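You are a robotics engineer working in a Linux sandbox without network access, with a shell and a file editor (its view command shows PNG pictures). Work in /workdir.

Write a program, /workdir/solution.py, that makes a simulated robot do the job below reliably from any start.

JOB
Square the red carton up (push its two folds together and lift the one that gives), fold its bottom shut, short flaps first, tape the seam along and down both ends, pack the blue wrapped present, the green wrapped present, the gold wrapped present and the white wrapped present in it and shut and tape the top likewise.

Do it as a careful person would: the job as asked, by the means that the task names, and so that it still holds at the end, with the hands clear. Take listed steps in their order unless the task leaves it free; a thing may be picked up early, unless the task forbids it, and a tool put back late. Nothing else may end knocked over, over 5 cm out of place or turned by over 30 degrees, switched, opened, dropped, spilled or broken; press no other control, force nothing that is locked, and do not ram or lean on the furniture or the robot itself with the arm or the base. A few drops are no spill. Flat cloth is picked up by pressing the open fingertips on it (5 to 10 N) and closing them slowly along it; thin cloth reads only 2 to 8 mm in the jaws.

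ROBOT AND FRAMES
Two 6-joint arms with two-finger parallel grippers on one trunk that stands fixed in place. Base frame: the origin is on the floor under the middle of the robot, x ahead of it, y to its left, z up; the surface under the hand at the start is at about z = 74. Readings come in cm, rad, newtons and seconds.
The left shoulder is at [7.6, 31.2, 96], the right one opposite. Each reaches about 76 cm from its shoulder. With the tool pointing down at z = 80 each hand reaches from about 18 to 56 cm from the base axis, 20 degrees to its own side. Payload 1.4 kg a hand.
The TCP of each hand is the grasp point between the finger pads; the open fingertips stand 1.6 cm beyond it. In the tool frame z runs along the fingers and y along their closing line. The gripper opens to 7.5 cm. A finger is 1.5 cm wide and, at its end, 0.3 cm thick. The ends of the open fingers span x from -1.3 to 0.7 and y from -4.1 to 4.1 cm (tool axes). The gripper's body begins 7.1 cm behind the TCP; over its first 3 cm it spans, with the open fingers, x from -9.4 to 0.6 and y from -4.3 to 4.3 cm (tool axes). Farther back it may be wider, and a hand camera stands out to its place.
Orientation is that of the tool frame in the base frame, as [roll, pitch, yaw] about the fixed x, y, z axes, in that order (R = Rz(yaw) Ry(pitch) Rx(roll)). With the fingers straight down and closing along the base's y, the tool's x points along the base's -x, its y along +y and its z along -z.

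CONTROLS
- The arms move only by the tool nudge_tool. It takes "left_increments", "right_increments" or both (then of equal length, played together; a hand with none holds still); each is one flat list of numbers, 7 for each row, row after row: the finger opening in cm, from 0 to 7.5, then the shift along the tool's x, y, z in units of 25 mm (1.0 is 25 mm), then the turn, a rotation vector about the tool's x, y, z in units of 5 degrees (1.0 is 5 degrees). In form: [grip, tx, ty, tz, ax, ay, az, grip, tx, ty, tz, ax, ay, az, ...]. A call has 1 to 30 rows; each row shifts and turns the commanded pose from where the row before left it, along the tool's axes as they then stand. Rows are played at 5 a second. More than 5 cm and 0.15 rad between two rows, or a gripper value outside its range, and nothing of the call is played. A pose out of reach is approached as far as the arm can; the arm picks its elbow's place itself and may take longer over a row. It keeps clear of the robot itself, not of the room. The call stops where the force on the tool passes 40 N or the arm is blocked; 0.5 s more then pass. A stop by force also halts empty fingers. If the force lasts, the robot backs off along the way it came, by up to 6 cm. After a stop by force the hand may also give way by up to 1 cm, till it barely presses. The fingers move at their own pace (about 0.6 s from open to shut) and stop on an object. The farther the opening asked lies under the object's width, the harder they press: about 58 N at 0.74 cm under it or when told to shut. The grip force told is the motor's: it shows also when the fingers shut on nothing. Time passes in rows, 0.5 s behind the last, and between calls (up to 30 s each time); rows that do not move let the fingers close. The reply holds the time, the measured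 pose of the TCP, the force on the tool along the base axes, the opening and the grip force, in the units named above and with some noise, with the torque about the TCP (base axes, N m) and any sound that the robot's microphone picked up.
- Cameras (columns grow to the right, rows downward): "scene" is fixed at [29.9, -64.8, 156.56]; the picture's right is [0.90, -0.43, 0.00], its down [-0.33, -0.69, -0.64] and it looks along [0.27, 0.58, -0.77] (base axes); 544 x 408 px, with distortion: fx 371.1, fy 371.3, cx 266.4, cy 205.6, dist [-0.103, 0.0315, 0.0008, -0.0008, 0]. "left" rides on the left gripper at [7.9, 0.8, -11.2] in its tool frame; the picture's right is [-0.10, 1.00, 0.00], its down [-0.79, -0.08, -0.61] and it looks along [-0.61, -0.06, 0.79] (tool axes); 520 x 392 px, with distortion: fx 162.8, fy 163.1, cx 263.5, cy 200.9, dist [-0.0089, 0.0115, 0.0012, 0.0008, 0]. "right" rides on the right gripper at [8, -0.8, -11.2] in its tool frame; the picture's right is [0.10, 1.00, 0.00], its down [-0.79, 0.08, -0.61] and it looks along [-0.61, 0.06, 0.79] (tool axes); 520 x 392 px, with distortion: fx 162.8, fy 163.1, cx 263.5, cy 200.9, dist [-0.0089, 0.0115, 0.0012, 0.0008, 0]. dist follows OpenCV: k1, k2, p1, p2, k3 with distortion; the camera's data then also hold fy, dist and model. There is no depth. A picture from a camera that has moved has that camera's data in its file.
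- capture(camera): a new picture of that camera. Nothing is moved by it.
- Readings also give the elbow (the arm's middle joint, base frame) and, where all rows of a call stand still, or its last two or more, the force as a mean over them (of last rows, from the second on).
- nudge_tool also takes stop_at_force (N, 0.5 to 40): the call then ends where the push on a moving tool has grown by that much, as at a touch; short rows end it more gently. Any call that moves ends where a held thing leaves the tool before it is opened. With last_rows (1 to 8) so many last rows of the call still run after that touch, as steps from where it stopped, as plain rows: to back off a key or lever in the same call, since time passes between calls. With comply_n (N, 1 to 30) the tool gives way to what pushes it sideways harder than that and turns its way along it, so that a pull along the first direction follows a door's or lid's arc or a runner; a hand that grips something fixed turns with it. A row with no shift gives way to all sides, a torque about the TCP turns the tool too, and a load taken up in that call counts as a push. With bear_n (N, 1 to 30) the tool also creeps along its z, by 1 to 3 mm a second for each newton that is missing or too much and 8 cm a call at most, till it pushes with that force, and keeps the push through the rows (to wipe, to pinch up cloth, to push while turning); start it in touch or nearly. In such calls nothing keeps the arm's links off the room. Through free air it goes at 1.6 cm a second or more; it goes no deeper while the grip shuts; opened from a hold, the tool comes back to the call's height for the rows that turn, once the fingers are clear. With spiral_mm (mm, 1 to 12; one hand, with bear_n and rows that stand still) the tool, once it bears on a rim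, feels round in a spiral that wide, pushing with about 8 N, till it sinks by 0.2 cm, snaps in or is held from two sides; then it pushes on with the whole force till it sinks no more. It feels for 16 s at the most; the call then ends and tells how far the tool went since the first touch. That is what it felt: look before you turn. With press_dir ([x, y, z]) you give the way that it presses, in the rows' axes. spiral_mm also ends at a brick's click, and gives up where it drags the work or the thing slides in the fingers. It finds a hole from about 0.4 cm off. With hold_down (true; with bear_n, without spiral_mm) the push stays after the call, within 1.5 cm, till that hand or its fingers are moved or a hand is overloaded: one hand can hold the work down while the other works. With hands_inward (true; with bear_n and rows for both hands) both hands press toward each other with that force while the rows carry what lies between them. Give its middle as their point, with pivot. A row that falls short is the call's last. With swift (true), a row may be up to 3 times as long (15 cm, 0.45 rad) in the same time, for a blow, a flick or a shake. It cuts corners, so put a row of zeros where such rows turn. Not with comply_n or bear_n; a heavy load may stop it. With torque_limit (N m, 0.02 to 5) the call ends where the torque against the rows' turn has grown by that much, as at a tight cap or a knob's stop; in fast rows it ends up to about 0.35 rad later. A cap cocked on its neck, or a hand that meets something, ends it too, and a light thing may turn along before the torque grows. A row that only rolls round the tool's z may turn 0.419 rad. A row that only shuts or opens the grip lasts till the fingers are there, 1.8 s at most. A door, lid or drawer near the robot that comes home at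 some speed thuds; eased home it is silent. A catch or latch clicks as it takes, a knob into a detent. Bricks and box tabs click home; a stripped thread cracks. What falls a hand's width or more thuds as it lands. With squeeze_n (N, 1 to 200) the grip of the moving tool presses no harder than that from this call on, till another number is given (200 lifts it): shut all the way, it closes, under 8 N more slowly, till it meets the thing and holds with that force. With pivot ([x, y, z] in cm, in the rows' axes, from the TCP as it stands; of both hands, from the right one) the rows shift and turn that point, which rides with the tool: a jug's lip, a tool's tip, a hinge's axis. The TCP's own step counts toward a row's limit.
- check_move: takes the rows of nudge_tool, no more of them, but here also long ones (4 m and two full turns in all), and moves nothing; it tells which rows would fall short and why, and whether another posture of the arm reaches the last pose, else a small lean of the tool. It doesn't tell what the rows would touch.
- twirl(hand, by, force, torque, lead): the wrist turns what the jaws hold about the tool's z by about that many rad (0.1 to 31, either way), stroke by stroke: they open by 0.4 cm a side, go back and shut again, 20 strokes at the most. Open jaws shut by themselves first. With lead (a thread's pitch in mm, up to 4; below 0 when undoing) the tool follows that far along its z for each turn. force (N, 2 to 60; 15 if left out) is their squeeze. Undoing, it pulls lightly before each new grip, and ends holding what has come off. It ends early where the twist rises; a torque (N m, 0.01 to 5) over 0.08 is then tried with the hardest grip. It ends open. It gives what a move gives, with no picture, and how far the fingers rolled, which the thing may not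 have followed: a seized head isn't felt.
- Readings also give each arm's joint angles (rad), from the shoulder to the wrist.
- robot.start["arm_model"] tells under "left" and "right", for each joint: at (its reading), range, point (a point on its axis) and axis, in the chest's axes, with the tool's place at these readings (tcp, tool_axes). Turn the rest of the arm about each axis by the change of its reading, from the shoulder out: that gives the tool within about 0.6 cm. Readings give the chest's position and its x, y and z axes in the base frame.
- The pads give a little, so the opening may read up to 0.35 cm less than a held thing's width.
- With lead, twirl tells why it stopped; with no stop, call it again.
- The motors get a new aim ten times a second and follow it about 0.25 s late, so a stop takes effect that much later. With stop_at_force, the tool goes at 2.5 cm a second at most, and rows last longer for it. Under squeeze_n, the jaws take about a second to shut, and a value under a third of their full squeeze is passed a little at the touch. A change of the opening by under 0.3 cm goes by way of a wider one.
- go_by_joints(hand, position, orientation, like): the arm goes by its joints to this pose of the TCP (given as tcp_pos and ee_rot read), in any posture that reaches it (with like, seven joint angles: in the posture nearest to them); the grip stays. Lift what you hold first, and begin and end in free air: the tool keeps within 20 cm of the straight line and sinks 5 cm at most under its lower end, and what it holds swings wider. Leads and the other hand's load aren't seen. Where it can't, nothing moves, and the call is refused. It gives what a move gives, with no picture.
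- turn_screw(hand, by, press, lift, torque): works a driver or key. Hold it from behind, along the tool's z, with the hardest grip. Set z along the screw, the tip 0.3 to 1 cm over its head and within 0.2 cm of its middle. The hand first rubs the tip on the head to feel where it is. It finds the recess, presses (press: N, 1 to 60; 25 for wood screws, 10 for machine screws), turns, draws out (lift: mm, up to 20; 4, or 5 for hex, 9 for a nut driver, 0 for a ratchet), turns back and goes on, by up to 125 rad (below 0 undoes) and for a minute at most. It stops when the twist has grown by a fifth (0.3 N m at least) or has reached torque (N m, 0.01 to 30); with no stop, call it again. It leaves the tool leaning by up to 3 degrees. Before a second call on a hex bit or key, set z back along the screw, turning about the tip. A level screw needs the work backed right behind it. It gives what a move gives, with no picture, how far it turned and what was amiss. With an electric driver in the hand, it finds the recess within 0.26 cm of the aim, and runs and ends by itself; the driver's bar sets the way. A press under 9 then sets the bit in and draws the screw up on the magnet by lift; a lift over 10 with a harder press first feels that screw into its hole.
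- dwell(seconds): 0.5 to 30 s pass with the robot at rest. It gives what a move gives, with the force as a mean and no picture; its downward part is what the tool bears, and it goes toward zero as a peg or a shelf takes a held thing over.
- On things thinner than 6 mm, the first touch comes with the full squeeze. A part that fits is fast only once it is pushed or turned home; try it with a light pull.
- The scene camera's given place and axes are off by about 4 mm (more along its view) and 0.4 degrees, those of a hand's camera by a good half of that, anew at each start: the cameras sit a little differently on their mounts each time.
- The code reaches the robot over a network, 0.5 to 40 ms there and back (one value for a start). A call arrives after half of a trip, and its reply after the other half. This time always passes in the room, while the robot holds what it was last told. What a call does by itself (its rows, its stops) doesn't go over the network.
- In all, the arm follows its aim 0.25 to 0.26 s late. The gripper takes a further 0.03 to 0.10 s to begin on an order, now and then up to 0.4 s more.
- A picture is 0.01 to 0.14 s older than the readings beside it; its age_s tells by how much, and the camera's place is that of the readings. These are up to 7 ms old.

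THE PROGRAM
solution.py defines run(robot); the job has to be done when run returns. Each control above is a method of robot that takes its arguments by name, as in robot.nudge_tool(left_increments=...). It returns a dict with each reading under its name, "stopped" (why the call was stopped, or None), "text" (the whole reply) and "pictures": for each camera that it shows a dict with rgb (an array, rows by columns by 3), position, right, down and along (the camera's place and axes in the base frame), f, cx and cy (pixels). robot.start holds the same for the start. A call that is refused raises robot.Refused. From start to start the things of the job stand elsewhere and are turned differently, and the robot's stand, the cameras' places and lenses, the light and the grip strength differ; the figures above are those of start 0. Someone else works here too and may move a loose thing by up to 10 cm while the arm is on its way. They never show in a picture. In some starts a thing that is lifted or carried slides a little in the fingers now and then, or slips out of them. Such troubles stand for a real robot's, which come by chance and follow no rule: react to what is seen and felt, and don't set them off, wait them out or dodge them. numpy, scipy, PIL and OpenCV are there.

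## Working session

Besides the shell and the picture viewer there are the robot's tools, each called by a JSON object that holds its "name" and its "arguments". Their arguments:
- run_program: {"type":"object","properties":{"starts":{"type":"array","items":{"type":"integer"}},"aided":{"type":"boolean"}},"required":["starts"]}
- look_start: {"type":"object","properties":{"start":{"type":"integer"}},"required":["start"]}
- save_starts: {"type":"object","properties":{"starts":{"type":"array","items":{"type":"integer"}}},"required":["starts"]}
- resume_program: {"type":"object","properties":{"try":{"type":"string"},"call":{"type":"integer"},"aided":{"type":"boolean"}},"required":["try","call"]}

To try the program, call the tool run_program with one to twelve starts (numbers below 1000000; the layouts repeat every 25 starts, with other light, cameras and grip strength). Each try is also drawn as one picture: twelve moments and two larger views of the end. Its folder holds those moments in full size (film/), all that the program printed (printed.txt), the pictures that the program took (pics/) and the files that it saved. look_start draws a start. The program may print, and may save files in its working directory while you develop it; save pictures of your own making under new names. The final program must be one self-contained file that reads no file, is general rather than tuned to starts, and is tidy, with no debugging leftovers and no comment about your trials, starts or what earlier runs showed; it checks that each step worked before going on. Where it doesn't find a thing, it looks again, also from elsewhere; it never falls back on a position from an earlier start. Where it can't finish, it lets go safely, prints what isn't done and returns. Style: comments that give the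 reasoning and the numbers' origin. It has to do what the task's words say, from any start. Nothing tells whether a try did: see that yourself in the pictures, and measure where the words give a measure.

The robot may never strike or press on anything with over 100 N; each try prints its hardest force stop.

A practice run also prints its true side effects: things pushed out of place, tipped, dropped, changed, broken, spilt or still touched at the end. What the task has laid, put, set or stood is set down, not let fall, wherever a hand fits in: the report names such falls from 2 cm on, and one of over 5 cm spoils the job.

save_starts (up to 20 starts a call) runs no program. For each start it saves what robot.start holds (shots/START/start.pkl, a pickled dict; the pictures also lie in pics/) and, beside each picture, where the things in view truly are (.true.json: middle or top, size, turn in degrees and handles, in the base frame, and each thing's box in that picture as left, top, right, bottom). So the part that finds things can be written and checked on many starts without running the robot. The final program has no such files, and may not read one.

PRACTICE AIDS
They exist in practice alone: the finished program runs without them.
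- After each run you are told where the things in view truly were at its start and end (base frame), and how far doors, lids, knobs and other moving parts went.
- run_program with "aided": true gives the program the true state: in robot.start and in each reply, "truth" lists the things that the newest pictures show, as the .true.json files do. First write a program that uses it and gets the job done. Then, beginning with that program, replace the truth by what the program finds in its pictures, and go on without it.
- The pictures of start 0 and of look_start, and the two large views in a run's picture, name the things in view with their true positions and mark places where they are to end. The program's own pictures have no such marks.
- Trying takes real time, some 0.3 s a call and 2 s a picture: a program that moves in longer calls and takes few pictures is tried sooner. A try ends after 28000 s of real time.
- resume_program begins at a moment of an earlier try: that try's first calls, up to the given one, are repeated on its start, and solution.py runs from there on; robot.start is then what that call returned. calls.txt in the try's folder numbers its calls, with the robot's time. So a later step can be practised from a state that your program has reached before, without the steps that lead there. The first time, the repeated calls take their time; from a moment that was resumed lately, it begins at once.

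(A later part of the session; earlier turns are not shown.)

```bash
cd /workdir && cat src/d_job.py src/i_run.py
```

```text
# ---------------------------------------------------------------- what is known of the table

class Errors:
    """How far the cameras, and with them the hands, are off their readings: a Kalman filter over all looks.

    For each arm: the joints' zeros, their play, the camera's shift on its mount and the shift of the arm's base.
    For the fixed camera: its shift and turn, and what a single picture errs. Play and the like are new at each look.
    """
    HAND = np.r_[1, 1, 1, 2.5, 2.5, 2.5, .2, .2, .2, .5, .5, .5, [.25] * 3, [.3] * 3]
    DOUBT = np.r_[HAND, HAND, [.4] * 6, [.15] * 6]
    FIRST = dict(left=0, right=18, scene=36)

    def __init__(self):
        self.mean, self.covariance = np.zeros(len(self.DOUBT)), np.diag(self.DOUBT ** 2)

    def begin(self, view):
        """Sets a new picture's error as far as it is known."""
        first, own = self.FIRST[view.arm.name if view.arm else 'scene'], [np.eye(6)] * 2
        if view.arm:
            p, R, points, axes = forward(view.arm.side, inverse(view.arm.side, *view.arm.reading())[0])
            own = [np.vstack([np.radians(np.cross(axes, p - points)).T, axes.T])] * 2 + [np.eye(6, 3) @ R, np.eye(6, 3)]
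        view.depends = np.zeros((6, len(self.mean)))
        view.depends[:, first:first + sum(part.shape[1] for part in own)] = np.hstack(own)
        new = np.arange(6, 12) + first
        self.mean[new] = self.covariance[new] = self.covariance[:, new] = 0
        self.covariance[new, new] = self.DOUBT[new] ** 2
        view.error = view.depends @ self.mean

    def of(self, views):
        depends = np.vstack([view.depends for view in views])
        return depends @ self.mean, depends @ self.covariance @ depends.T

    def learn(self, views, errors, arms):
        """Takes on what a fit has found."""
        mean, covariance = self.of(views)
        gain = self.covariance @ np.vstack([view.depends for view in views]).T @ np.linalg.inv(covariance)
        self.mean = self.mean + gain @ (errors[0] - mean)
        self.covariance = self.covariance - gain @ (covariance - errors[1]) @ gain.T
        for view in views:
            view.error = view.depends @ self.mean
        for arm in arms:
            own = self.mean[self.FIRST[arm.name]:]
            arm.correct(np.radians(own[:6] + own[6:12]), own[15:18])


class Job(Bot):
    """The robot and what its pictures have shown of the things."""

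    def __init__(self, robot):
        super().__init__(robot)
        self.carton, self.errors = None, Errors()
        self.guesses = []                 # how else the carton may stand, since it was last seen
        self.places = {}                  # x, y and yaw of the presents, the gun and the leaflet
        self.front = self.side = None     # x of the table's front edge and y of its left one
        self.work = None                  # x, y and yaw of the carton while it is folded, taped and packed
        self.wanted = None                # where the carton was last put, and has to stay
        self.begun = set()                # the presents that were lifted for packing
        self.home = None                  # where the gun belongs

    def spot(self, pose, height=0):
        return X * col(pose[0]) + Y * col(pose[1]) + Z * (self.table + height)

    def expect(self, carton):
        self.carton, self.things['carton'] = carton, [carton.bounds()]

    def note(self, name, pose):
        """Notes where a thing lies, and the boxes that cover it."""
        foot, axes = self.spot(pose), rot(Z, pose[2])
        if name == 'leaflet':
            lean, face = np.degrees(np.arctan2(LEAFLET[0] / 2, LEAFLET[2])), LEAFLET * [.5, 0, 1]
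            boxes = [Box(foot + axes @ (face / 2 + 3 * X), axes @ rot(Y, lean), [6 * cos(lean), LEAFLET[1], norm(face) + 2])]
        elif name == 'gun':
            up = GUN_HALF * Z
            parts = [(X + up, 0, 2 * HANDLE), (ROLL + up, 0, [10, 10, 5.8]), (ROLL + up, 45, [10, 10, 5.8]),
                     (mix(ROLL, ROLLER, .7) + up, azimuth(ROLLER - ROLL), [10, 3, 5.8])]
            boxes = [Box(foot + axes @ middle, axes @ rot(Z, yaw), size) for middle, yaw, size in parts]
        else:
            size = PRESENTS[name][0]
            boxes = [Box(foot + size[2] / 2 * Z, axes, size)]
        self.places[name], self.things[name] = np.array(pose), boxes

    def view(self, arm=None):
        """A picture from a hand's camera, or else the fixed one, without the parts that the robot hides."""
        name = arm.name if arm else 'scene'
        reply = self.robot.capture(camera=name)
        self.state = {**self.state, **reply}
        view = View(reply['pictures'][name], arm.reading()[0] if arm else None)
        if arm:
            p, R = arm.reading()
            half = arm.gap() / 2
            for s in (1, -1):
                finger = [(x, s * (half + y), z) for z, xs, ys in ((1.6, (-1.3, .7), (0, .35)), (-7.1, (-9.4, .7), (0, 2.9)))
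                          for x in xs for y in ys]
                view.hide(p + finger @ R.T, 3)
            view.hide(p + grid((-9.4, .8), (-4.8, 4.8), (-7, -10.3)) @ R.T, 3)
            view.hide(p + np.vstack([grid((-4.4, -.3), (-4, 4), (-9, -15.5))]) @ R.T, 3)
            view.cover(p + arm.held[:, :3] @ R.T, arm.held[:, 3] + 1.2)
            view.arm = arm
        self.errors.begin(view)
        for other in (self.left, self.right):
            centres, radii = other.balls(inverse(other.side, *other.pose())[0], other.gap())
            if other is not arm:
                view.cover(centres, radii + 1.5)
        return view

    def hide_things(self, view, ignore=()):
        for name in self.places:
            if name != 'leaflet' and name not in ignore:
                for box in self.things.get(name, ()):
                    view.hide(box.corners(), 4)

    def match(self, views, guesses, doubt):
        """Fits the carton to pictures, from each guess and then from farther off, as it may have been moved."""
        # From close by, a board's brown cut edge parts the red by up to 12 pixels.
        borders = [view.border(view.carton_mask(6 if view.arm else 0)) for view in views]
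        best = (-1,)
        for stray in (0, 0, 3, 3, 6, 6, 6, 9, 9, 9, 9, 9):
            for guess in guesses:
                start = guess.numbers + stray * np.r_[self.random.normal(0, [.7, .7, 2]), np.zeros(9)]
                numbers, share, errors = fit(lambda n: carton_solid(n, guess.stance, self.table), start, doubt,
                                             views, borders, self.errors.of(views), reach=14 if best[0] < 0 else 30)
                if share > best[0]:
                    best, likeliest = (share, Carton(numbers, guess.stance, self.table), errors), guess
                if share > .72:
                    return best
            if best[0] > .6:
                guesses = [likeliest]
            doubt = np.maximum(doubt, np.r_[5, 5, 15, np.zeros(9)])
        return best

    def look(self, *arms, shift=2., rack=3., flaps=0.):
        """Finds the carton anew, and with it how far these hands are from their readings. Returns the views."""
        views = [self.view(arm) for arm in (None, *arms)]
        for view in views:
            self.hide_things(view)
        ajar = (self.carton.upper > 0) & (self.carton.upper < 90)
        doubt = np.r_[shift, shift, 3 * shift, rack, np.maximum(8 * ajar, flaps), np.zeros(4)]
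        share, carton, errors = self.match(views, [self.carton, *self.guesses], doubt)
        if share < .5:
            raise Trouble('the carton is not as expected')
        self.expect(carton)
        self.guesses = []
        self.errors.learn(views, errors, (self.left, self.right))
        return views

    def overlook(self, *arms):
        """Takes these hands, or both, out of the way, to where their cameras see the whole table."""
        places = {self.right: ([32, -38, 106], aim(8, 64)), self.left: ([32, 14, 106], aim(-18, 64))}
        for arm in arms or sorted(places, key=lambda arm: -arm.p[2]):
            self.travel(arm, np.array(places[arm][0], float), places[arm][1], 0)

    def park(self, arm):
        """Takes a hand to its own side, so that the other has the whole table."""
        self.travel(arm, np.array([27., arm.side * 42, 104]), aim(20 * arm.side, 64), 0)

    def take_up(self, goals):
        """Takes both hands to their goals (point, axes, opening). If the second is in the first one's way, it makes room."""
        first, second = goals
        poses = {first: [goals[first][:2]], second: [(second.aimed(), second.R)]}
        try:
            if self.apart(poses[self.left], poses[self.right], OPEN) < 3:
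                raise Trouble('the hands are too close')
            self.travel(first, *goals[first], least=3)
        except Trouble:
            self.park(second)
            self.travel(first, *goals[first])
        self.travel(second, *goals[second])

    def hover(self, arm, x):
        """Takes the fingertips to x, pointing down as steeply as the arm can, for a look at what lies below."""
        dips = grid(range(66, 25, -5))
        heading = .7 * arm.bearing(x)
        dip = self.choose(arm, dips, lambda dip: [(x, aim(heading, dip))], 0, cost=-dips[:, 0] / 40)[0]
        self.travel(arm, x, aim(heading, dip), 0)

    def grasp(self, arm, name, width, **options):
        arm.move(grip=0, **options)
        note(self, 'took', name, 'gap %.2f' % arm.gap(), f1(self.places[name]), gun_truth(self) if name == 'gun' else present_truth(self, name))
        if abs(arm.gap() - width) > .6:
            raise Trouble('the hand missed the %s' % called(name))
        arm.taken = name, arm.aimed(), arm.R
        del self.things[name]

    def release(self, arm, gap):
        """Opens the hand once what it holds bears on the ground."""
        arm.carry()
        arm.move(force=-1.5 * Z, step=.3)
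        arm.taken = None
        arm.move(grip=gap, squeeze_n=200)

    def set_down(self, arm, pose, x, R):
        """Sets what the hand holds on the table at this pose; x and R are the hand's for it."""
        name = arm.taken[0]
        self.travel(arm, x + 5 * Z, R)
        self.move({arm: [(x + 1.5 * Z, R), (x + .4 * Z, R)]}, 1)
        self.release(arm, min(OPEN, arm.gap() + 4))
        self.note(name, pose)
        arm.shift(6.5 * Z, step=1.5)

    def displaced(self):
        """Whether the carton is farther from where it was put than the arms' reach allows for."""
        off = O if self.wanted is None else self.carton.numbers[:3] - self.wanted
        return norm(off[:2]) > 4.5 or abs(wrap(off[2], 180)) > 15

    def until_still(self, name='carton'):
        """Repeats an approach that ends with a look, till the thing lies where the hand was aimed. Someone may move it."""
        for _ in range(4):
            before = self.carton.numbers[:3] if name == 'carton' else self.places[name]
            yield
            if name == 'carton' and self.displaced():
                raise Trouble('the carton is not where it was put')
            change = (self.carton.numbers[:3] if name == 'carton' else self.places[name]) - before
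            if norm(change[:2]) < 2.5 and abs(wrap(change[2], 180)) < 10:
                return
        raise Trouble('the %s does not lie still' % called(name))

    def find(self, name, views, near=None):
        """Looks for a present or the gun, all over the table or near a place. Tells whether it was found."""
        gun = name == 'gun'
        yaws = np.arange(-180, 180, 9) if gun else np.arange(0, 180, 20)
        if near is None:
            poses = grid(np.arange(self.front + 2, 76, 1 + gun), np.arange(-80, -10, 2) if gun else np.arange(-30, 42), yaws)
        else:
            poses = grid(np.arange(-13, 14) + near[0], np.arange(-13, 14) + near[1], yaws[abs(wrap(yaws - near[2])) < 60] if gun else yaws)
        for view in views:
            for box in self.things['carton'] + self.things['leaflet']:
                view.hide(box.corners())
        found = [locate([view], gun_marks() if gun else present_marks(name), poses, self.table) for view in views]
        pose, score = max(found, key=lambda one: one[1])
        if score > (.5 if gun else .22):
            self.note(name, pose)
        return score > (.5 if gun else .22)

    def spy(self, name, arm):
        """Finds a present or the gun anew, from where the hand is, or else from other places."""
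        if self.find(name, [self.view(arm)], self.places[name]):
            return
        last = self.places[name]
        for x, y in ((last[0] - 8, last[1]), (34, last[1] + 12), (34, last[1] - 12), (48, last[1] / 2)):
            self.hover(arm, np.array([min(x, 50), y, self.table + 28]))
            if self.find(name, [self.view(arm), self.view()]):
                return
        raise Trouble('the %s is not to be found' % called(name))


def flat_carton(job, views):
    """Finds the flat carton. Its slits, 16 cm from one fold and 22 from the other, tell which way round it lies."""
    guesses = []
    for view in views[1:]:
        red = view.on_level(np.argwhere(view.carton_mask())[:, ::-1], job.table + 1)
        if len(red) > 500:
            middle, (a, b), yaw = cv2.minAreaRect(red[:, :2].astype(np.float32))
            guesses.append(Carton([*middle, wrap(yaw + 90 * (b > a) + 90, 180) - 90, 2] + [0] * 8, ON_LONG_WALL, job.table))
    doubt = np.r_[5, 5, 20, np.zeros(9)]
    share, carton, errors = job.match(views, guesses, doubt) if guesses else (0, None, None)
    if share < .6:
        raise Trouble('the flat carton is not to be seen')

    def slit(along):
        spots = grid(along + np.arange(-1.4, 1.5, .2), np.r_[-12:-5.5:.5, 6:12.5:.5], [0]) @ rot(Z, carton.yaw).T
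        depth = 0
        for view, error in zip(views, errors[0].reshape(-1, 6)):
            pixels = view.project(job.spot(carton.numbers, 1.2) + spots, error)
            light = view.read(view.light * view.open, pixels).reshape(15, -1)
            depth += ((1 - light.min(0) / (np.median(light, 0) + 1)) * light.all(0)).sum()
        return depth

    if slit(LONG - SHORT) > slit(SHORT - LONG):
        _, carton, errors = job.match(views, [carton.changed(carton.numbers[:3] + [0, 0, 180])], doubt)
    job.expect(carton)
    job.errors.learn(views, errors, (job.left, job.right))


def survey(job):
    """Finds the carton, the presents, the gun, the leaflet and the table's edges."""
    left, right = job.left, job.right
    job.things = {'unseen': [Box([50, -20, job.table], np.eye(3), [60, 140, 24])]}
    job.overlook()
    views = [job.view(arm) for arm in (None, left, right)]
    flat_carton(job, views)
    job.note('leaflet', locate(views, leaflet_marks(), grid(range(50, 96), range(-54, 10, 3), range(-36, 37, 3)), job.table)[0])
    for view in views:
        view.hide(job.carton.bounds().corners(), 3)
    x, y = job.carton.centre[:2]
    job.front = x - 6 - table_edge(views[1:], grid([x - 6], np.arange(-30, 36) + y, [job.table]), -X)
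    # Closer looks, and from other places as long as something is missing.
    missing, seen = ['gun', *PRESENTS], {left: [views[1]], right: [views[2]]}
    for x, aside in ((41, 0), (50, 12), (30, 10), (48, -6), (40, 20), (30, -8)):
        for arm, y, names in ((right, -50 - aside / 2, ['gun']), (left, 4 + aside, list(PRESENTS))):
            if set(names) & set(missing):
                job.hover(arm, np.array([x, y, job.table + 26]))
                seen[arm].append(job.look(arm, shift=.2, rack=0)[1])
                missing = [name for name in missing if name not in names or not job.find(name, seen[arm])]
    if missing:
        raise Trouble('not found: ' + ', '.join(missing))
    del job.things['unseen']
    for view in seen[left]:
        job.hide_things(view)
    side = max(job.places[name][1] for name in PRESENTS)
    job.side = side = side + table_edge(seen[left], grid(np.arange(4, 48) + job.front, [side], [job.table]), Y)
    # Some 10 cm beside the table stands a sideboard, 8 cm higher and with tall things on it; to the right is a wall.
    job.things['room'] = [Box([job.front + 50, side + 29, job.table], np.eye(3), [60, 40, 18]),
                          Box([75, side + 37, job.table], np.eye(3), [50, 40, 64]),
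                          Box([50, side - 125, job.table], np.eye(3), [140, 40, 200])]
    # Here both arms reach all round the carton, and the gun gets behind it, with room to spare.
    job.work, job.home = np.array([max(41.5, job.front + 10), np.clip(side - 32, -16, -13), -35]), job.places['gun']


# ---------------------------------------------------------------- the job

def stand_up(job):
    turn_over(job, X, STANDING, np.r_[job.work[:2] + [-1.5, 2], -98])


def face_work(job):
    swivel(job, job.work)


def face_work_upright(job):
    """The carton is now 8 cm lower, and hands that work level with its rim need more room before the robot's plate."""
    spare = job.things['leaflet'][0].distance(job.spot(job.work, 6)) - 20
    swivel(job, job.work + np.clip(min(44 - job.work[0], spare), 0, 3) * X)


def face_packing(job, by=0, *senses):
    swivel(job, packing_pose(job) + [0, 0, by], *senses)


def tip(job, stance):
    """The first quarter of the turn onto the taped bottom, or only the way to where the arms can make it."""
    turn_over(job, Y, stance, np.r_[job.work[:2] + [-.5, 2], -10])


def set_upright(job):
    turn_over(job, Y, rot(Y, 180), np.r_[job.work[:2] + [0, 1], -5], 2)
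    job.expect(job.carton.changed(upper=[0] * 4, lower=[90] * 4, stance=STANDING))


# What each step is called, and its actions with their arguments. Every action can be begun anew after a mishap.
SHUTTING = [(fold_short_flaps,), (fold_left_flap,), (fold_long_flaps,)]
STEPS = (
    ('finding the things', [(survey,)]),
    ('squaring the carton up', [(clear_table,), (square,), (stand_up,), (face_work,)]),
    ('folding the bottom shut', SHUTTING),
    ('taping the bottom', [(tape,)]),
    ('turning the carton over', [(tip, STANDING), (tip, ON_SHORT_WALL), (set_upright,)]),
    ('packing the blue present', [(face_packing,), (pack, 'blue', -1)]),
    ('packing the green present', [(pack, 'green', 1)]),
    ('packing the gold present', [(face_packing, 90, 1), (face_packing, 0, 1), (pack, 'gold', 1)]),
    ('packing the white present', [(pack, 'white', -1)]),
    ('folding the top shut', [(face_work_upright,), *SHUTTING]),
    ('taping the top', [(tape,)]),
    ('putting the tape gun back', [(return_gun,), (Job.overlook,)]))


def let_go(job):
    """Takes the force off both hands, draws them out, and puts back what they hold."""
    job.things.pop('lane', None)
    hands = job.left, job.right
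    for arm in hands:
        arm.at = TIP
        if arm.taken and arm.gap() < 1:
            job.note(arm.taken[0], job.places[arm.taken[0]])
            arm.taken = None
            arm.carry()
    job.move({arm: [Aim(arm.point(), arm.pose()[1], arm.grip if arm.taken else np.clip(arm.gap() + 1.5, 2.5, OPEN))] for arm in hands},
             1, squeeze_n=200)
    ways = np.linspace(0, 1, 5)
    for arm in hands:
        if job.carton:
            job.things['carton'] = job.carton.boards()
        outs = unit(mix(Z, -arm.R[:, 2], col(ways)))
        room = [np.minimum(job.clearance(arm, inverse(arm.side, arm.p + by * outs, arm.R + 0 * outs[:, None])[0], arm.grip), 2)
                + 10 * np.minimum(arm.angles(arm.p + by * outs, arm.R + 0 * outs[:, None])[1], 0) for by in (3, 6, 9)]
        with contextlib.suppress(Trouble):
            arm.shift(9 * outs[np.argmax(np.sum(room, 0))], step=1.5)
    if job.carton:
        job.expect(job.carton)
    for arm in hands:
        if arm.taken:
            name, x, R = arm.taken
            job.set_down(arm, job.places[name], x, R)
    job.overlook()


def put_back(job):
    """Brings a carton that was pushed away to where it stood: by a flap while one stands up, else between both hands."""
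    wanted, carton = job.wanted, job.carton
    goal = np.r_[wanted[:2], carton.yaw + wrap(wanted[2] - carton.yaw, 180)]
    try:
        if np.allclose(carton.stance, STANDING) and max(carton.upper[[LEFT, RIGHT]]) < 10:
            swivel(job, goal, 1 if goal[2] > carton.yaw else -1)
        else:
            turn_over(job, Y, carton.stance, goal, 2 * (carton.centre[2] < job.table + SHORT))
    finally:
        job.wanted = wanted


def attempt(job, action, *arguments):
    """Does an action. After a mishap the robot lets go, looks at the carton anew and begins that action again."""
    for tried in range(4):
        try:
            if tried:
                let_go(job)
                if job.work is not None:
                    job.look(job.left, job.right, shift=4, rack=10, flaps=20 * ((action,) in SHUTTING))
            if job.displaced():
                put_back(job)
            return action(job, *arguments)
        except (Trouble, job.robot.Refused) as trouble:
            note(job, 'RETRY', trouble, where(trouble))
            if tried == 3:
                raise


def run(robot):
    job = Job(robot)
    for k, (name, actions) in enumerate(STEPS):
        try:
            for action in actions:
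                attempt(job, *action)
        except (Trouble, robot.Refused) as trouble:
            print('Stopped while %s: %s. Not done: %s.' % (name, trouble, ', '.join(name for name, _ in STEPS[k:])))
            with contextlib.suppress(Trouble, robot.Refused):
                let_go(job)
            return
    print('The carton is packed and taped.')
```

```bash
cd /workdir && cat src/a_geom.py src/b_arm.py
```

```text
import contextlib
import itertools
from collections import namedtuple

import cv2
import numpy as np
from scipy.linalg import block_diag
from scipy.ndimage import generate_binary_structure, map_coordinates, minimum_filter
from scipy.spatial import cKDTree
from scipy.spatial.transform import Rotation

# Lengths are in cm, forces in N, angles in degrees unless they are joint angles.
X, Y, Z = np.eye(3)
O = np.zeros(3)


class Trouble(Exception):
    """A step did not work."""


# ---------------------------------------------------------------- geometry
# The helpers take arrays of angles too, so that many poses are judged at once.

def col(v):
    return np.asarray(v, float)[..., None]


def norm(v):
    return np.linalg.norm(v, axis=-1)


def unit(v):
    return np.asarray(v, float) / col(norm(v))


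def cos(a):
    return np.cos(np.radians(a))


def sin(a):
    return np.sin(np.radians(a))


def az(a):
    """Level unit vector at this azimuth."""
    return X * col(cos(a)) + Y * col(sin(a))


def azimuth(v):
    return np.degrees(np.arctan2(v[..., 1], v[..., 0]))


def wrap(a, period=360):
    return (a + period / 2) % period - period / 2


def mix(a, b, t):
    return a + (b - a) * np.clip(t, 0, 1)


def rot(axis, angle):
    v = np.asarray(axis) * col(np.radians(angle))
    return Rotation.from_rotvec(v.reshape(-1, 3)).as_matrix().reshape(v.shape + (3,))


def rotvec(R):
    return Rotation.from_matrix(R).as_rotvec(degrees=True)


def frame(z, x):
    """Tool axes with the fingers along z and the flat side turned towards x."""
    z, x = np.broadcast_arrays(unit(z), x)
    x = unit(x - z * col((x * z).sum(-1)))
    return np.stack([x, np.cross(z, x), z], -1)


def aim(heading, dip, roll=0):
    """Tool axes: fingers towards heading and dipping, flat side and camera below."""
    f, c, s = az(heading), col(cos(dip)), col(sin(dip))
    z, x = f * c - Z * s, -f * s - Z * c
    return frame(z, x * col(cos(roll)) + np.cross(z, x) * col(sin(roll)))


def grid(*axes):
    return np.array(list(itertools.product(*axes)), float)


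class Box:
    def __init__(self, centre, axes, size):
        self.centre, self.axes, self.half = np.array(centre, float), axes, np.array(size, float) / 2

    def distance(self, points):
        """Negative inside."""
        d = abs((points - self.centre) @ self.axes) - self.half
        return norm(np.maximum(d, 0)) + np.minimum(d.max(-1), 0)

    def corners(self):
        return self.centre + grid(*[(-1, 1)] * 3) * self.half @ self.axes.T


# ---------------------------------------------------------------- the arms
# Link lengths and joint ranges are those of the robot's arm model.
BASE_X, BASE_Y, BASE_Z, SHOULDER, UPPER, FORE, CRANK, WRIST = 6, 30, 96, 2, 26.4, 24.5, 6, 7.4
TCP = np.array([4.4, 0, 16.63])          # from the wrist's centre, in tool axes
RANGE = np.array([[-2.58, 3.02], [-1.54, 2.06], [.03, 3.05], [-1.536, 1.536], [.035, 3.107], [-2.06, 2.06]])
STIFFNESS = np.array([80, 80, 80, 10, 10, 10]) * 100.0   # N cm/rad, from the give under load
FRICTION = np.array([60, 60, 60, 7, 7, 7.0])             # N cm
TIP = np.array([0, 0, 1.6])
CAMERA = np.array([8, 0, -11.2])
OPEN = 7.5
# The robot's own plate, mast and arm bases, with the 1 cm that its controller keeps from them.
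STAND = [Box(centre, np.eye(3), size) for centre, size in (
    ([4, 0, 83], [26, 92, 8]), ([-5, 0, 125], [7, 7, 80]), ([6, 30, 93], [10, 10, 14]), ([6, -30, 93], [10, 10, 14]))]

# Where the tool's working point shall be, the tool's axes, the opening, and the force to exert there.
Aim = namedtuple('Aim', 'x R grip force', defaults=(None, None, None, O))


def inverse(side, p, R, zero=0):
    """Joint angles for a TCP pose, counted from zero, and how far (rad) they are from their limits."""
    x, z = R[..., 0], R[..., 2]
    w = p - R @ TCP - [BASE_X, side * BASE_Y, BASE_Z]
    psi = azimuth(w)
    out, left = az(psi), az(psi + 90)
    yaw = np.arcsin(np.clip((z * left).sum(-1), -1, 1))
    dip = np.arctan2(-z[..., 2], (z * out).sum(-1))
    under = -col(np.sin(dip)) * out - col(np.cos(dip)) * Z
    roll = np.arctan2((np.cross(under, x) * z).sum(-1), (under * x).sum(-1))
    a, h = (w * out).sum(-1) - SHOULDER - WRIST * np.cos(dip), w[..., 2] + WRIST * np.sin(dip)
    span, fore = np.hypot(a, h), np.hypot(FORE, CRANK)
    bend = np.arccos(np.clip((span ** 2 - UPPER ** 2 - fore ** 2) / (2 * UPPER * fore), -1, 1))
    lean = np.arctan2(a, h) - np.arctan2(fore * np.sin(bend), UPPER + fore * np.cos(bend))
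    elbow = bend + np.arctan2(CRANK, FORE)
    q = np.stack([-side * np.radians(psi), lean, elbow, dip - lean - elbow + np.pi / 2,
                  np.pi / 2 + side * yaw, -side * roll], -1) - zero
    margin = np.minimum(q - RANGE[:, 0], RANGE[:, 1] - q).min(-1)
    return q, np.minimum(margin, (UPPER + fore - span) / 10)


def forward(side, q):
    """TCP, tool axes, and a point on each joint's axis with that axis."""
    q = np.degrees(np.moveaxis(q, -1, 0))
    out, left = az(-side * q[0]), az(90 - side * q[0])

    def leaning(a):
        return out * col(sin(a)) + Z * col(cos(a))

    base = 0 * out + [BASE_X, side * BASE_Y, BASE_Z]
    shoulder = base + SHOULDER * out
    elbow = shoulder + UPPER * leaning(q[1])
    pitch = elbow + FORE * leaning(q[1] + q[2]) + CRANK * leaning(q[1] + q[2] - 90)
    ahead, over = leaning(q[1:4].sum(0)), leaning(q[1:4].sum(0) - 90)
    wrist = pitch + WRIST * ahead
    z = ahead * col(sin(q[4])) - side * left * col(cos(q[4]))
    R = frame(z, -over * col(cos(q[5])) + side * np.cross(z, over) * col(sin(q[5])))
    return (wrist + R @ TCP, R, np.stack([base, shoulder, elbow, pitch, wrist, wrist], -2),
            np.stack([0 * z - side * Z, left, left, left, side * over, -side * z], -2))


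def hand_balls(gap):
    """The gripper as balls (x, y, z, radius) in tool axes."""
    h = gap / 2
    finger = [(.1, h + .15, 1.1, .55), (-.3, h + .4, -.6, 1), (-.6, h + 1, -3.6, 1.3), (-4.2, h + 1, -2.9, 1.3),
              (-8, h + 1.1, -5.5, 1.4), (-1, 2.7, -8.4, 1.8), (-7.8, 2.7, -8.4, 1.8)]
    body = [(-4.4, 0, -10, 3.6), (-4.4, 0, -13.5, 3.6), (-4.4, 0, -17, 4), (3.5, 0, -12, 1.2), (8.6, 0, -11.8, 2)]
    return np.array([(x, s * y, z, r) for x, y, z, r in finger for s in (1, -1)] + body)


class Arm:
    def __init__(self, bot, name, side):
        self.bot, self.name, self.side = bot, name, side
        self.at = TIP                     # the working point, in tool axes
        self.carry()
        self.taken = None                 # the name of what it holds, and the hand's pose as it took that
        self.grip = min(OPEN, self.gap())
        self.zero, self.offset = np.zeros(6), O      # how far the joints and the arm's base are off their readings
        self.rest()

    def gap(self):
        return self.bot.state[self.name + '_finger_gap']

    def reading(self):
        state = self.bot.state
        return (np.array(state[self.name + '_tcp_pos'], float),
                Rotation.from_euler('xyz', state[self.name + '_ee_rot']).as_matrix())

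    def bearing(self, p):
        return azimuth(p - [BASE_X, self.side * BASE_Y, 0])

    def angles(self, p, R):
        """What the joints read at a true pose, and their margin."""
        return inverse(self.side, p - self.offset, R, self.zero)

    def true(self, q):
        p, R = forward(self.side, q + self.zero)[:2]
        return p + self.offset, R

    def pose(self):
        return self.true(inverse(self.side, *self.reading())[0])

    def correct(self, zero, offset):
        """Takes on the errors that pictures have shown. The hand stays where it is."""
        q = self.angles(self.p, self.R)[0]
        self.zero, self.offset = zero, offset
        self.p, self.R = self.true(q)

    def rest(self, loaded=True):
        """Takes the command anew from the measured pose. In free air it leads that by what the load bends the joints."""
        q = inverse(self.side, *self.reading())[0]
        self.command, self.force = forward(self.side, q + loaded * self.weight_torque(q) / STIFFNESS)[:2], O
        self.p, self.R = self.pose()
        self.lost = False                 # set by a stop, which leaves the command in doubt

    def point(self):
        p, R = self.pose()
        return p + R @ self.at

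    def aimed(self):
        return self.p + self.R @ self.at

    def joints(self):
        return inverse(self.side, self.p, self.R)[0]

    def levers(self, q, at):
        p, R, points, axes = forward(self.side, q)
        return np.cross(axes, (p + R @ at)[..., None, :] - points)

    def weight_torque(self, q):
        return self.levers(q, self.load[1]) @ Z * self.load[0]

    def pushing(self):
        """The force that the working point exerts, from how far the soft joints lag (good to 1 N)."""
        q = inverse(self.side, *self.reading())[0]
        torque = (inverse(self.side, *self.command)[0] - q) * STIFFNESS - self.weight_torque(q)
        return np.linalg.lstsq(self.levers(q, self.at) / col(FRICTION), torque / FRICTION, rcond=None)[0]

    def balls(self, q, gap):
        """Centres and radii of balls that cover the arm, the hand and what it holds."""
        p, R, points, axes = forward(self.side, q)
        hand = np.vstack([hand_balls(gap), self.held])
        shoulder, elbow, pitch, wrist = (points[..., i, :] for i in (1, 2, 3, 4))
        over = self.side * axes[..., 4, :]
        crank = 4.5 * unit(np.cross(pitch - elbow, axes[..., 2, :]))
        links = [(wrist + 5.8 * over, 4), (pitch, 4.6), (elbow, 5.5), (mix(shoulder, elbow, .6), 4.5)]
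        links += [(mix(elbow + crank, pitch, t), 4) for t in (.1, .33, .55, .78)]
        centres = np.concatenate([p[..., None, :] + hand[:, :3] @ np.swapaxes(R, -1, -2),
                                  np.stack([c for c, _ in links], -2)], -2)
        return centres, np.r_[hand[:, 3], [r for _, r in links]]

    def row(self, p, R, grip, force):
        """One row. The joints are springs, so the command leads the aim by what force and load bend them."""
        q, margin = self.angles(p, R)
        x = p + R @ self.at
        for _ in range(20):
            if q[3] > RANGE[3, 1]:        # high up the wrist cannot point as steeply, so the hand leans
                R = rot(az(self.bearing(p) + 90), -1.5) @ R
                p = x - R @ self.at
                q, margin = self.angles(p, R)
        if margin < -.15:
            raise Trouble('the %s hand cannot reach %s' % (self.name, p.round()))
        lead = (self.levers(q, self.at) @ force + self.weight_torque(q)) / STIFFNESS
        p1, R1 = forward(self.side, np.clip(q + lead, RANGE[:, 0] + .01, RANGE[:, 1] - .01))[:2]
        p0, R0 = self.command
        shift, turn = R0.T @ (p1 - p0), rotvec(R0.T @ R1)
        allowed = 1 / max(1, norm(shift) / 4.9, norm(turn) / 8.5)
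        shift, turn = shift * allowed, turn * allowed
        self.command = p0 + R0 @ shift, R0 @ rot(turn, 1)
        self.p, self.R, self.grip, self.force = p, R, grip, force
        return [float(v) for v in (grip, *shift / 2.5, *turn / 5)]

    def move(self, x=None, R=None, grip=None, force=O, step=3., **options):
        return self.bot.move({self: [Aim(x, R, grip, force)]}, step, **options)

    def carry(self, balls=(), load=(0, O)):
        """Notes what the hand holds, in tool axes: balls that cover it, and its weight with the place of that."""
        self.held, self.load = np.reshape(balls, (-1, 4)), load

    def shift(self, by, **options):
        return self.move(self.aimed() + by, **options)


class Bot:
    """Both arms, and the things that they have to keep clear of."""

    def __init__(self, robot):
        self.robot, self.state = robot, robot.start
        self.left, self.right = Arm(self, 'left', 1), Arm(self, 'right', -1)
        self.table = 74.
        self.things, self.heard = {}, ''
        self.random = np.random.default_rng(0)

    def other(self, arm):
        return self.right if arm is self.left else self.left

    def play(self, steps, **options):
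        """Plays (TCP, axes, opening, force) steps. Tells whether they ran to their end."""
        for k in range(0, len(next(iter(steps.values()))), 30):
            rows = {arm.name + '_increments': [v for step in own[k:k + 30] for v in arm.row(*step)]
                    for arm, own in steps.items()}
            self.state = self.robot.nudge_tool(**rows, **options)
            self.heard += ''.join(line for line in self.state['text'].splitlines() if line.startswith('heard'))
            stopped = self.state['stopped'] or 'out of reach' in self.state['text']
            if stopped:
                for arm in steps:
                    arm.rest(loaded=not self.state['stopped'])
                self.left.lost = self.right.lost = True
            for arm in steps:
                if arm.taken and arm.gap() < 1:
                    raise Trouble('the %s has slipped from the hand' % called(arm.taken[0]))
            if stopped:
                return False
        return True

    def wait(self, seconds):
        self.state = {**self.state, **self.robot.dwell(seconds=seconds)}

    def move(self, aims, step=3., **options):
        """Straight lines through the aims, with the hands in time; step is the way per row."""
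        steps = {arm: [(arm.p, arm.R, arm.grip, arm.force)] for arm in aims}
        for leg in zip(*aims.values()):
            ends, count = [], 1
            for arm, goal in zip(aims, leg):
                p0, R0, grip0, force0 = steps[arm][-1]
                x0 = p0 + R0 @ arm.at
                x, R, grip, force = (old if new is None else new
                                     for old, new in zip((x0, R0, grip0, force0), Aim(*goal)))
                turn = rotvec(R0.T @ R)
                count = max(count, norm(x - x0) / step, norm(x - R @ arm.at - p0) / step,
                            norm(turn) / min(7, 3.5 * step), norm(force - force0) / (2.5 * step))
                ends.append((arm, x0, x, R0, turn, grip, force0, force))
            for t in np.linspace(0, 1, int(np.ceil(count)) + 1)[1:]:
                for arm, x0, x, R0, turn, grip, force0, force in ends:
                    R = R0 @ rot(turn, t)
                    steps[arm].append((mix(x0, x, t) - R @ arm.at, R, grip, mix(force0, force, t)))
        return self.play({arm: own[1:] for arm, own in steps.items()}, **options)

    def boxes(self, ignore=()):
        return [box for name, boxes in self.things.items() if name not in ignore for box in boxes]

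    def clearance(self, arm, q, gap, ignore=()):
        """The least distance of the arm from the table, the things and the other arm."""
        centres, radii = arm.balls(q, gap)
        free = centres[..., 2] - self.table
        for box in self.boxes(ignore) + STAND:
            free = np.minimum(free, box.distance(centres))
        if 'arm' not in ignore:
            other = self.other(arm)
            for centre, radius in zip(*other.balls(other.joints(), other.grip)):
                free = np.minimum(free, norm(centres - centre) - radius - .7)     # the controller's own margin
        return (free - radii).min(-1)

    def apart(self, left_poses, right_poses, gap):
        """The least distance between the arms as they go through these poses together."""
        (a, ra), (b, rb) = (arm.balls(np.array([inverse(arm.side, x - R @ arm.at, R)[0] for x, R in poses]), gap)
                            for arm, poses in ((self.left, left_poses), (self.right, right_poses)))
        return (norm(a[:, :, None] - b[:, None]) - col(ra) - rb).min()

    def route(self, arm, goal, gap, least):
        """Joint angles of a free way, straight or else by one or two other postures, and the room that it keeps."""
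        start = arm.joints()
        ends = self.clearance(arm, np.array([start, goal]), gap)
        t = np.linspace(0, 1, 17)[:, None]

        def slack(a, b, room):
            # Close to its ends the way may be as tight as they are.
            q = a[..., None, :] + (b - a)[..., None, :] * t
            wanted = np.minimum(ends[0] - .3 + 2 * room * norm(q - start), ends[1] - .3 + 2 * room * norm(q - goal))
            return (self.clearance(arm, q, gap) - np.minimum(room, wanted)).min(-1)

        if slack(start, goal, 3) >= 0:
            return [start, goal], 3
        # First tried are the hand drawn back or lifted from either end, then postures at random.
        p, R = forward(arm.side, np.array([start, goal]))[:2]
        off = grid((0, 5, 10), (0, 5, 10, 16), (0, 8))[:, None]
        p = p + off[..., 1:2] * Z - off[..., :1] * R[..., 2] + off[..., 2:] * arm.side * Y
        drawn = inverse(arm.side, p, np.broadcast_to(R, p.shape + (3,)))[0].reshape(-1, 6)
        # 3 cm cover the lag of an arm at full speed.
        for count, spread, room in ((0, 0, 3), (300, .25, 3), (0, 0, 1.3), (400, .3, 1.3), (600, .6, 1.3), (600, .4, .5)):
            if room < least:
                break
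            via = np.vstack([drawn, mix(start, goal, self.random.random((count, 1))) + self.random.normal(0, spread, (count, 6))])
            via = via[((via > RANGE[:, 0] + [0, 0, .7, .1, .1, .1]) & (via < RANGE[:, 1] - [0, 0, .3, .1, .1, .1])).all(1)]
            via = via[(norm(inverse(arm.side, *forward(arm.side, via)[:2])[0] - via) < .01) & (self.clearance(arm, via, gap) > room)]
            first, last = via[slack(start, via, room) >= 0], via[slack(via, goal, room) >= 0]
            pairs = [(a, b) for a in first for b in last]
            pairs.sort(key=lambda ab: norm(ab[0] - start) + 1.2 * norm(ab[1] - ab[0]) + norm(goal - ab[1]))
            for a, b in pairs[:60]:
                if slack(a, b, room) >= 0:
                    return [start, a, b, goal], room
        raise Trouble('no free way for the %s hand' % arm.name)

    def travel(self, arm, x, R, grip=None, least=0):
        """Takes the working point to x through free air, keeping at least this room on the way."""
        grip = arm.grip if grip is None else grip
        goal = inverse(arm.side, x - R @ arm.at, R)[0]
        if arm.angles(x - R @ arm.at, R)[1] < -.08:
            raise Trouble('the %s hand cannot reach %s' % (arm.name, np.round(x)))
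        for _ in range(2):
            if arm.lost:
                arm.rest()
            way, room = self.route(arm, goal, max(grip, arm.gap()), least)
            steps = []
            for a, b in zip(way, way[1:]):
                p, R = forward(arm.side, mix(a, b, col(np.linspace(0, 1, 11))))[:2]
                count = 10 * max(norm(np.diff(p, axis=0)).max() / (.8 + room), abs(b - a)[3:].sum() / 1.6,
                                 norm(rotvec(R[1:] @ np.swapaxes(R[:-1], 1, 2))).max() / 7.3)
                steps += [(*forward(arm.side, mix(a, b, t))[:2], grip, O)
                          for t in np.linspace(0, 1, int(count) + 2)[1:]]
            if self.play({arm: steps}):
                return
        raise Trouble('the %s hand was stopped on its way' % arm.name)

    def rate(self, arm, poses, gap, ignore=(), room=2.):
        """Rates many ways at once: 1 where all poses keep 0.25 rad from the joints' limits and this room, 0 at none."""
        score = 1.
        for x, R, _, force in (Aim(*pose) for pose in poses):
            p, R = np.broadcast_arrays(col(x - R @ arm.at), R)
            score = np.minimum(score, arm.angles(p[..., 0], R)[1] / .25)
            alive = score > -.5
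            q = inverse(arm.side, p[alive, :, 0], R[alive])[0]
            # An arm counts as blocked once a joint gives way by 10.5 degrees.
            give = np.degrees(abs(arm.levers(q, arm.at) @ force) / STIFFNESS).max(-1)
            score[alive] = np.minimum(score[alive], np.minimum(self.clearance(arm, q, gap, ignore) / room, (10.5 - give) / 2))
        return score

    def choose(self, arm, options, poses, gap, ignore=(), cost=0, room=2.):
        """The best of the options. poses(*option) lists points and axes; it is first called with all at once."""
        score = self.rate(arm, poses(*options.T), gap, ignore, room)
        best = np.argmax(score - cost)
        if score[best] < -.3:
            raise Trouble('no room or reach for the %s hand' % arm.name)
        return options[best]
```

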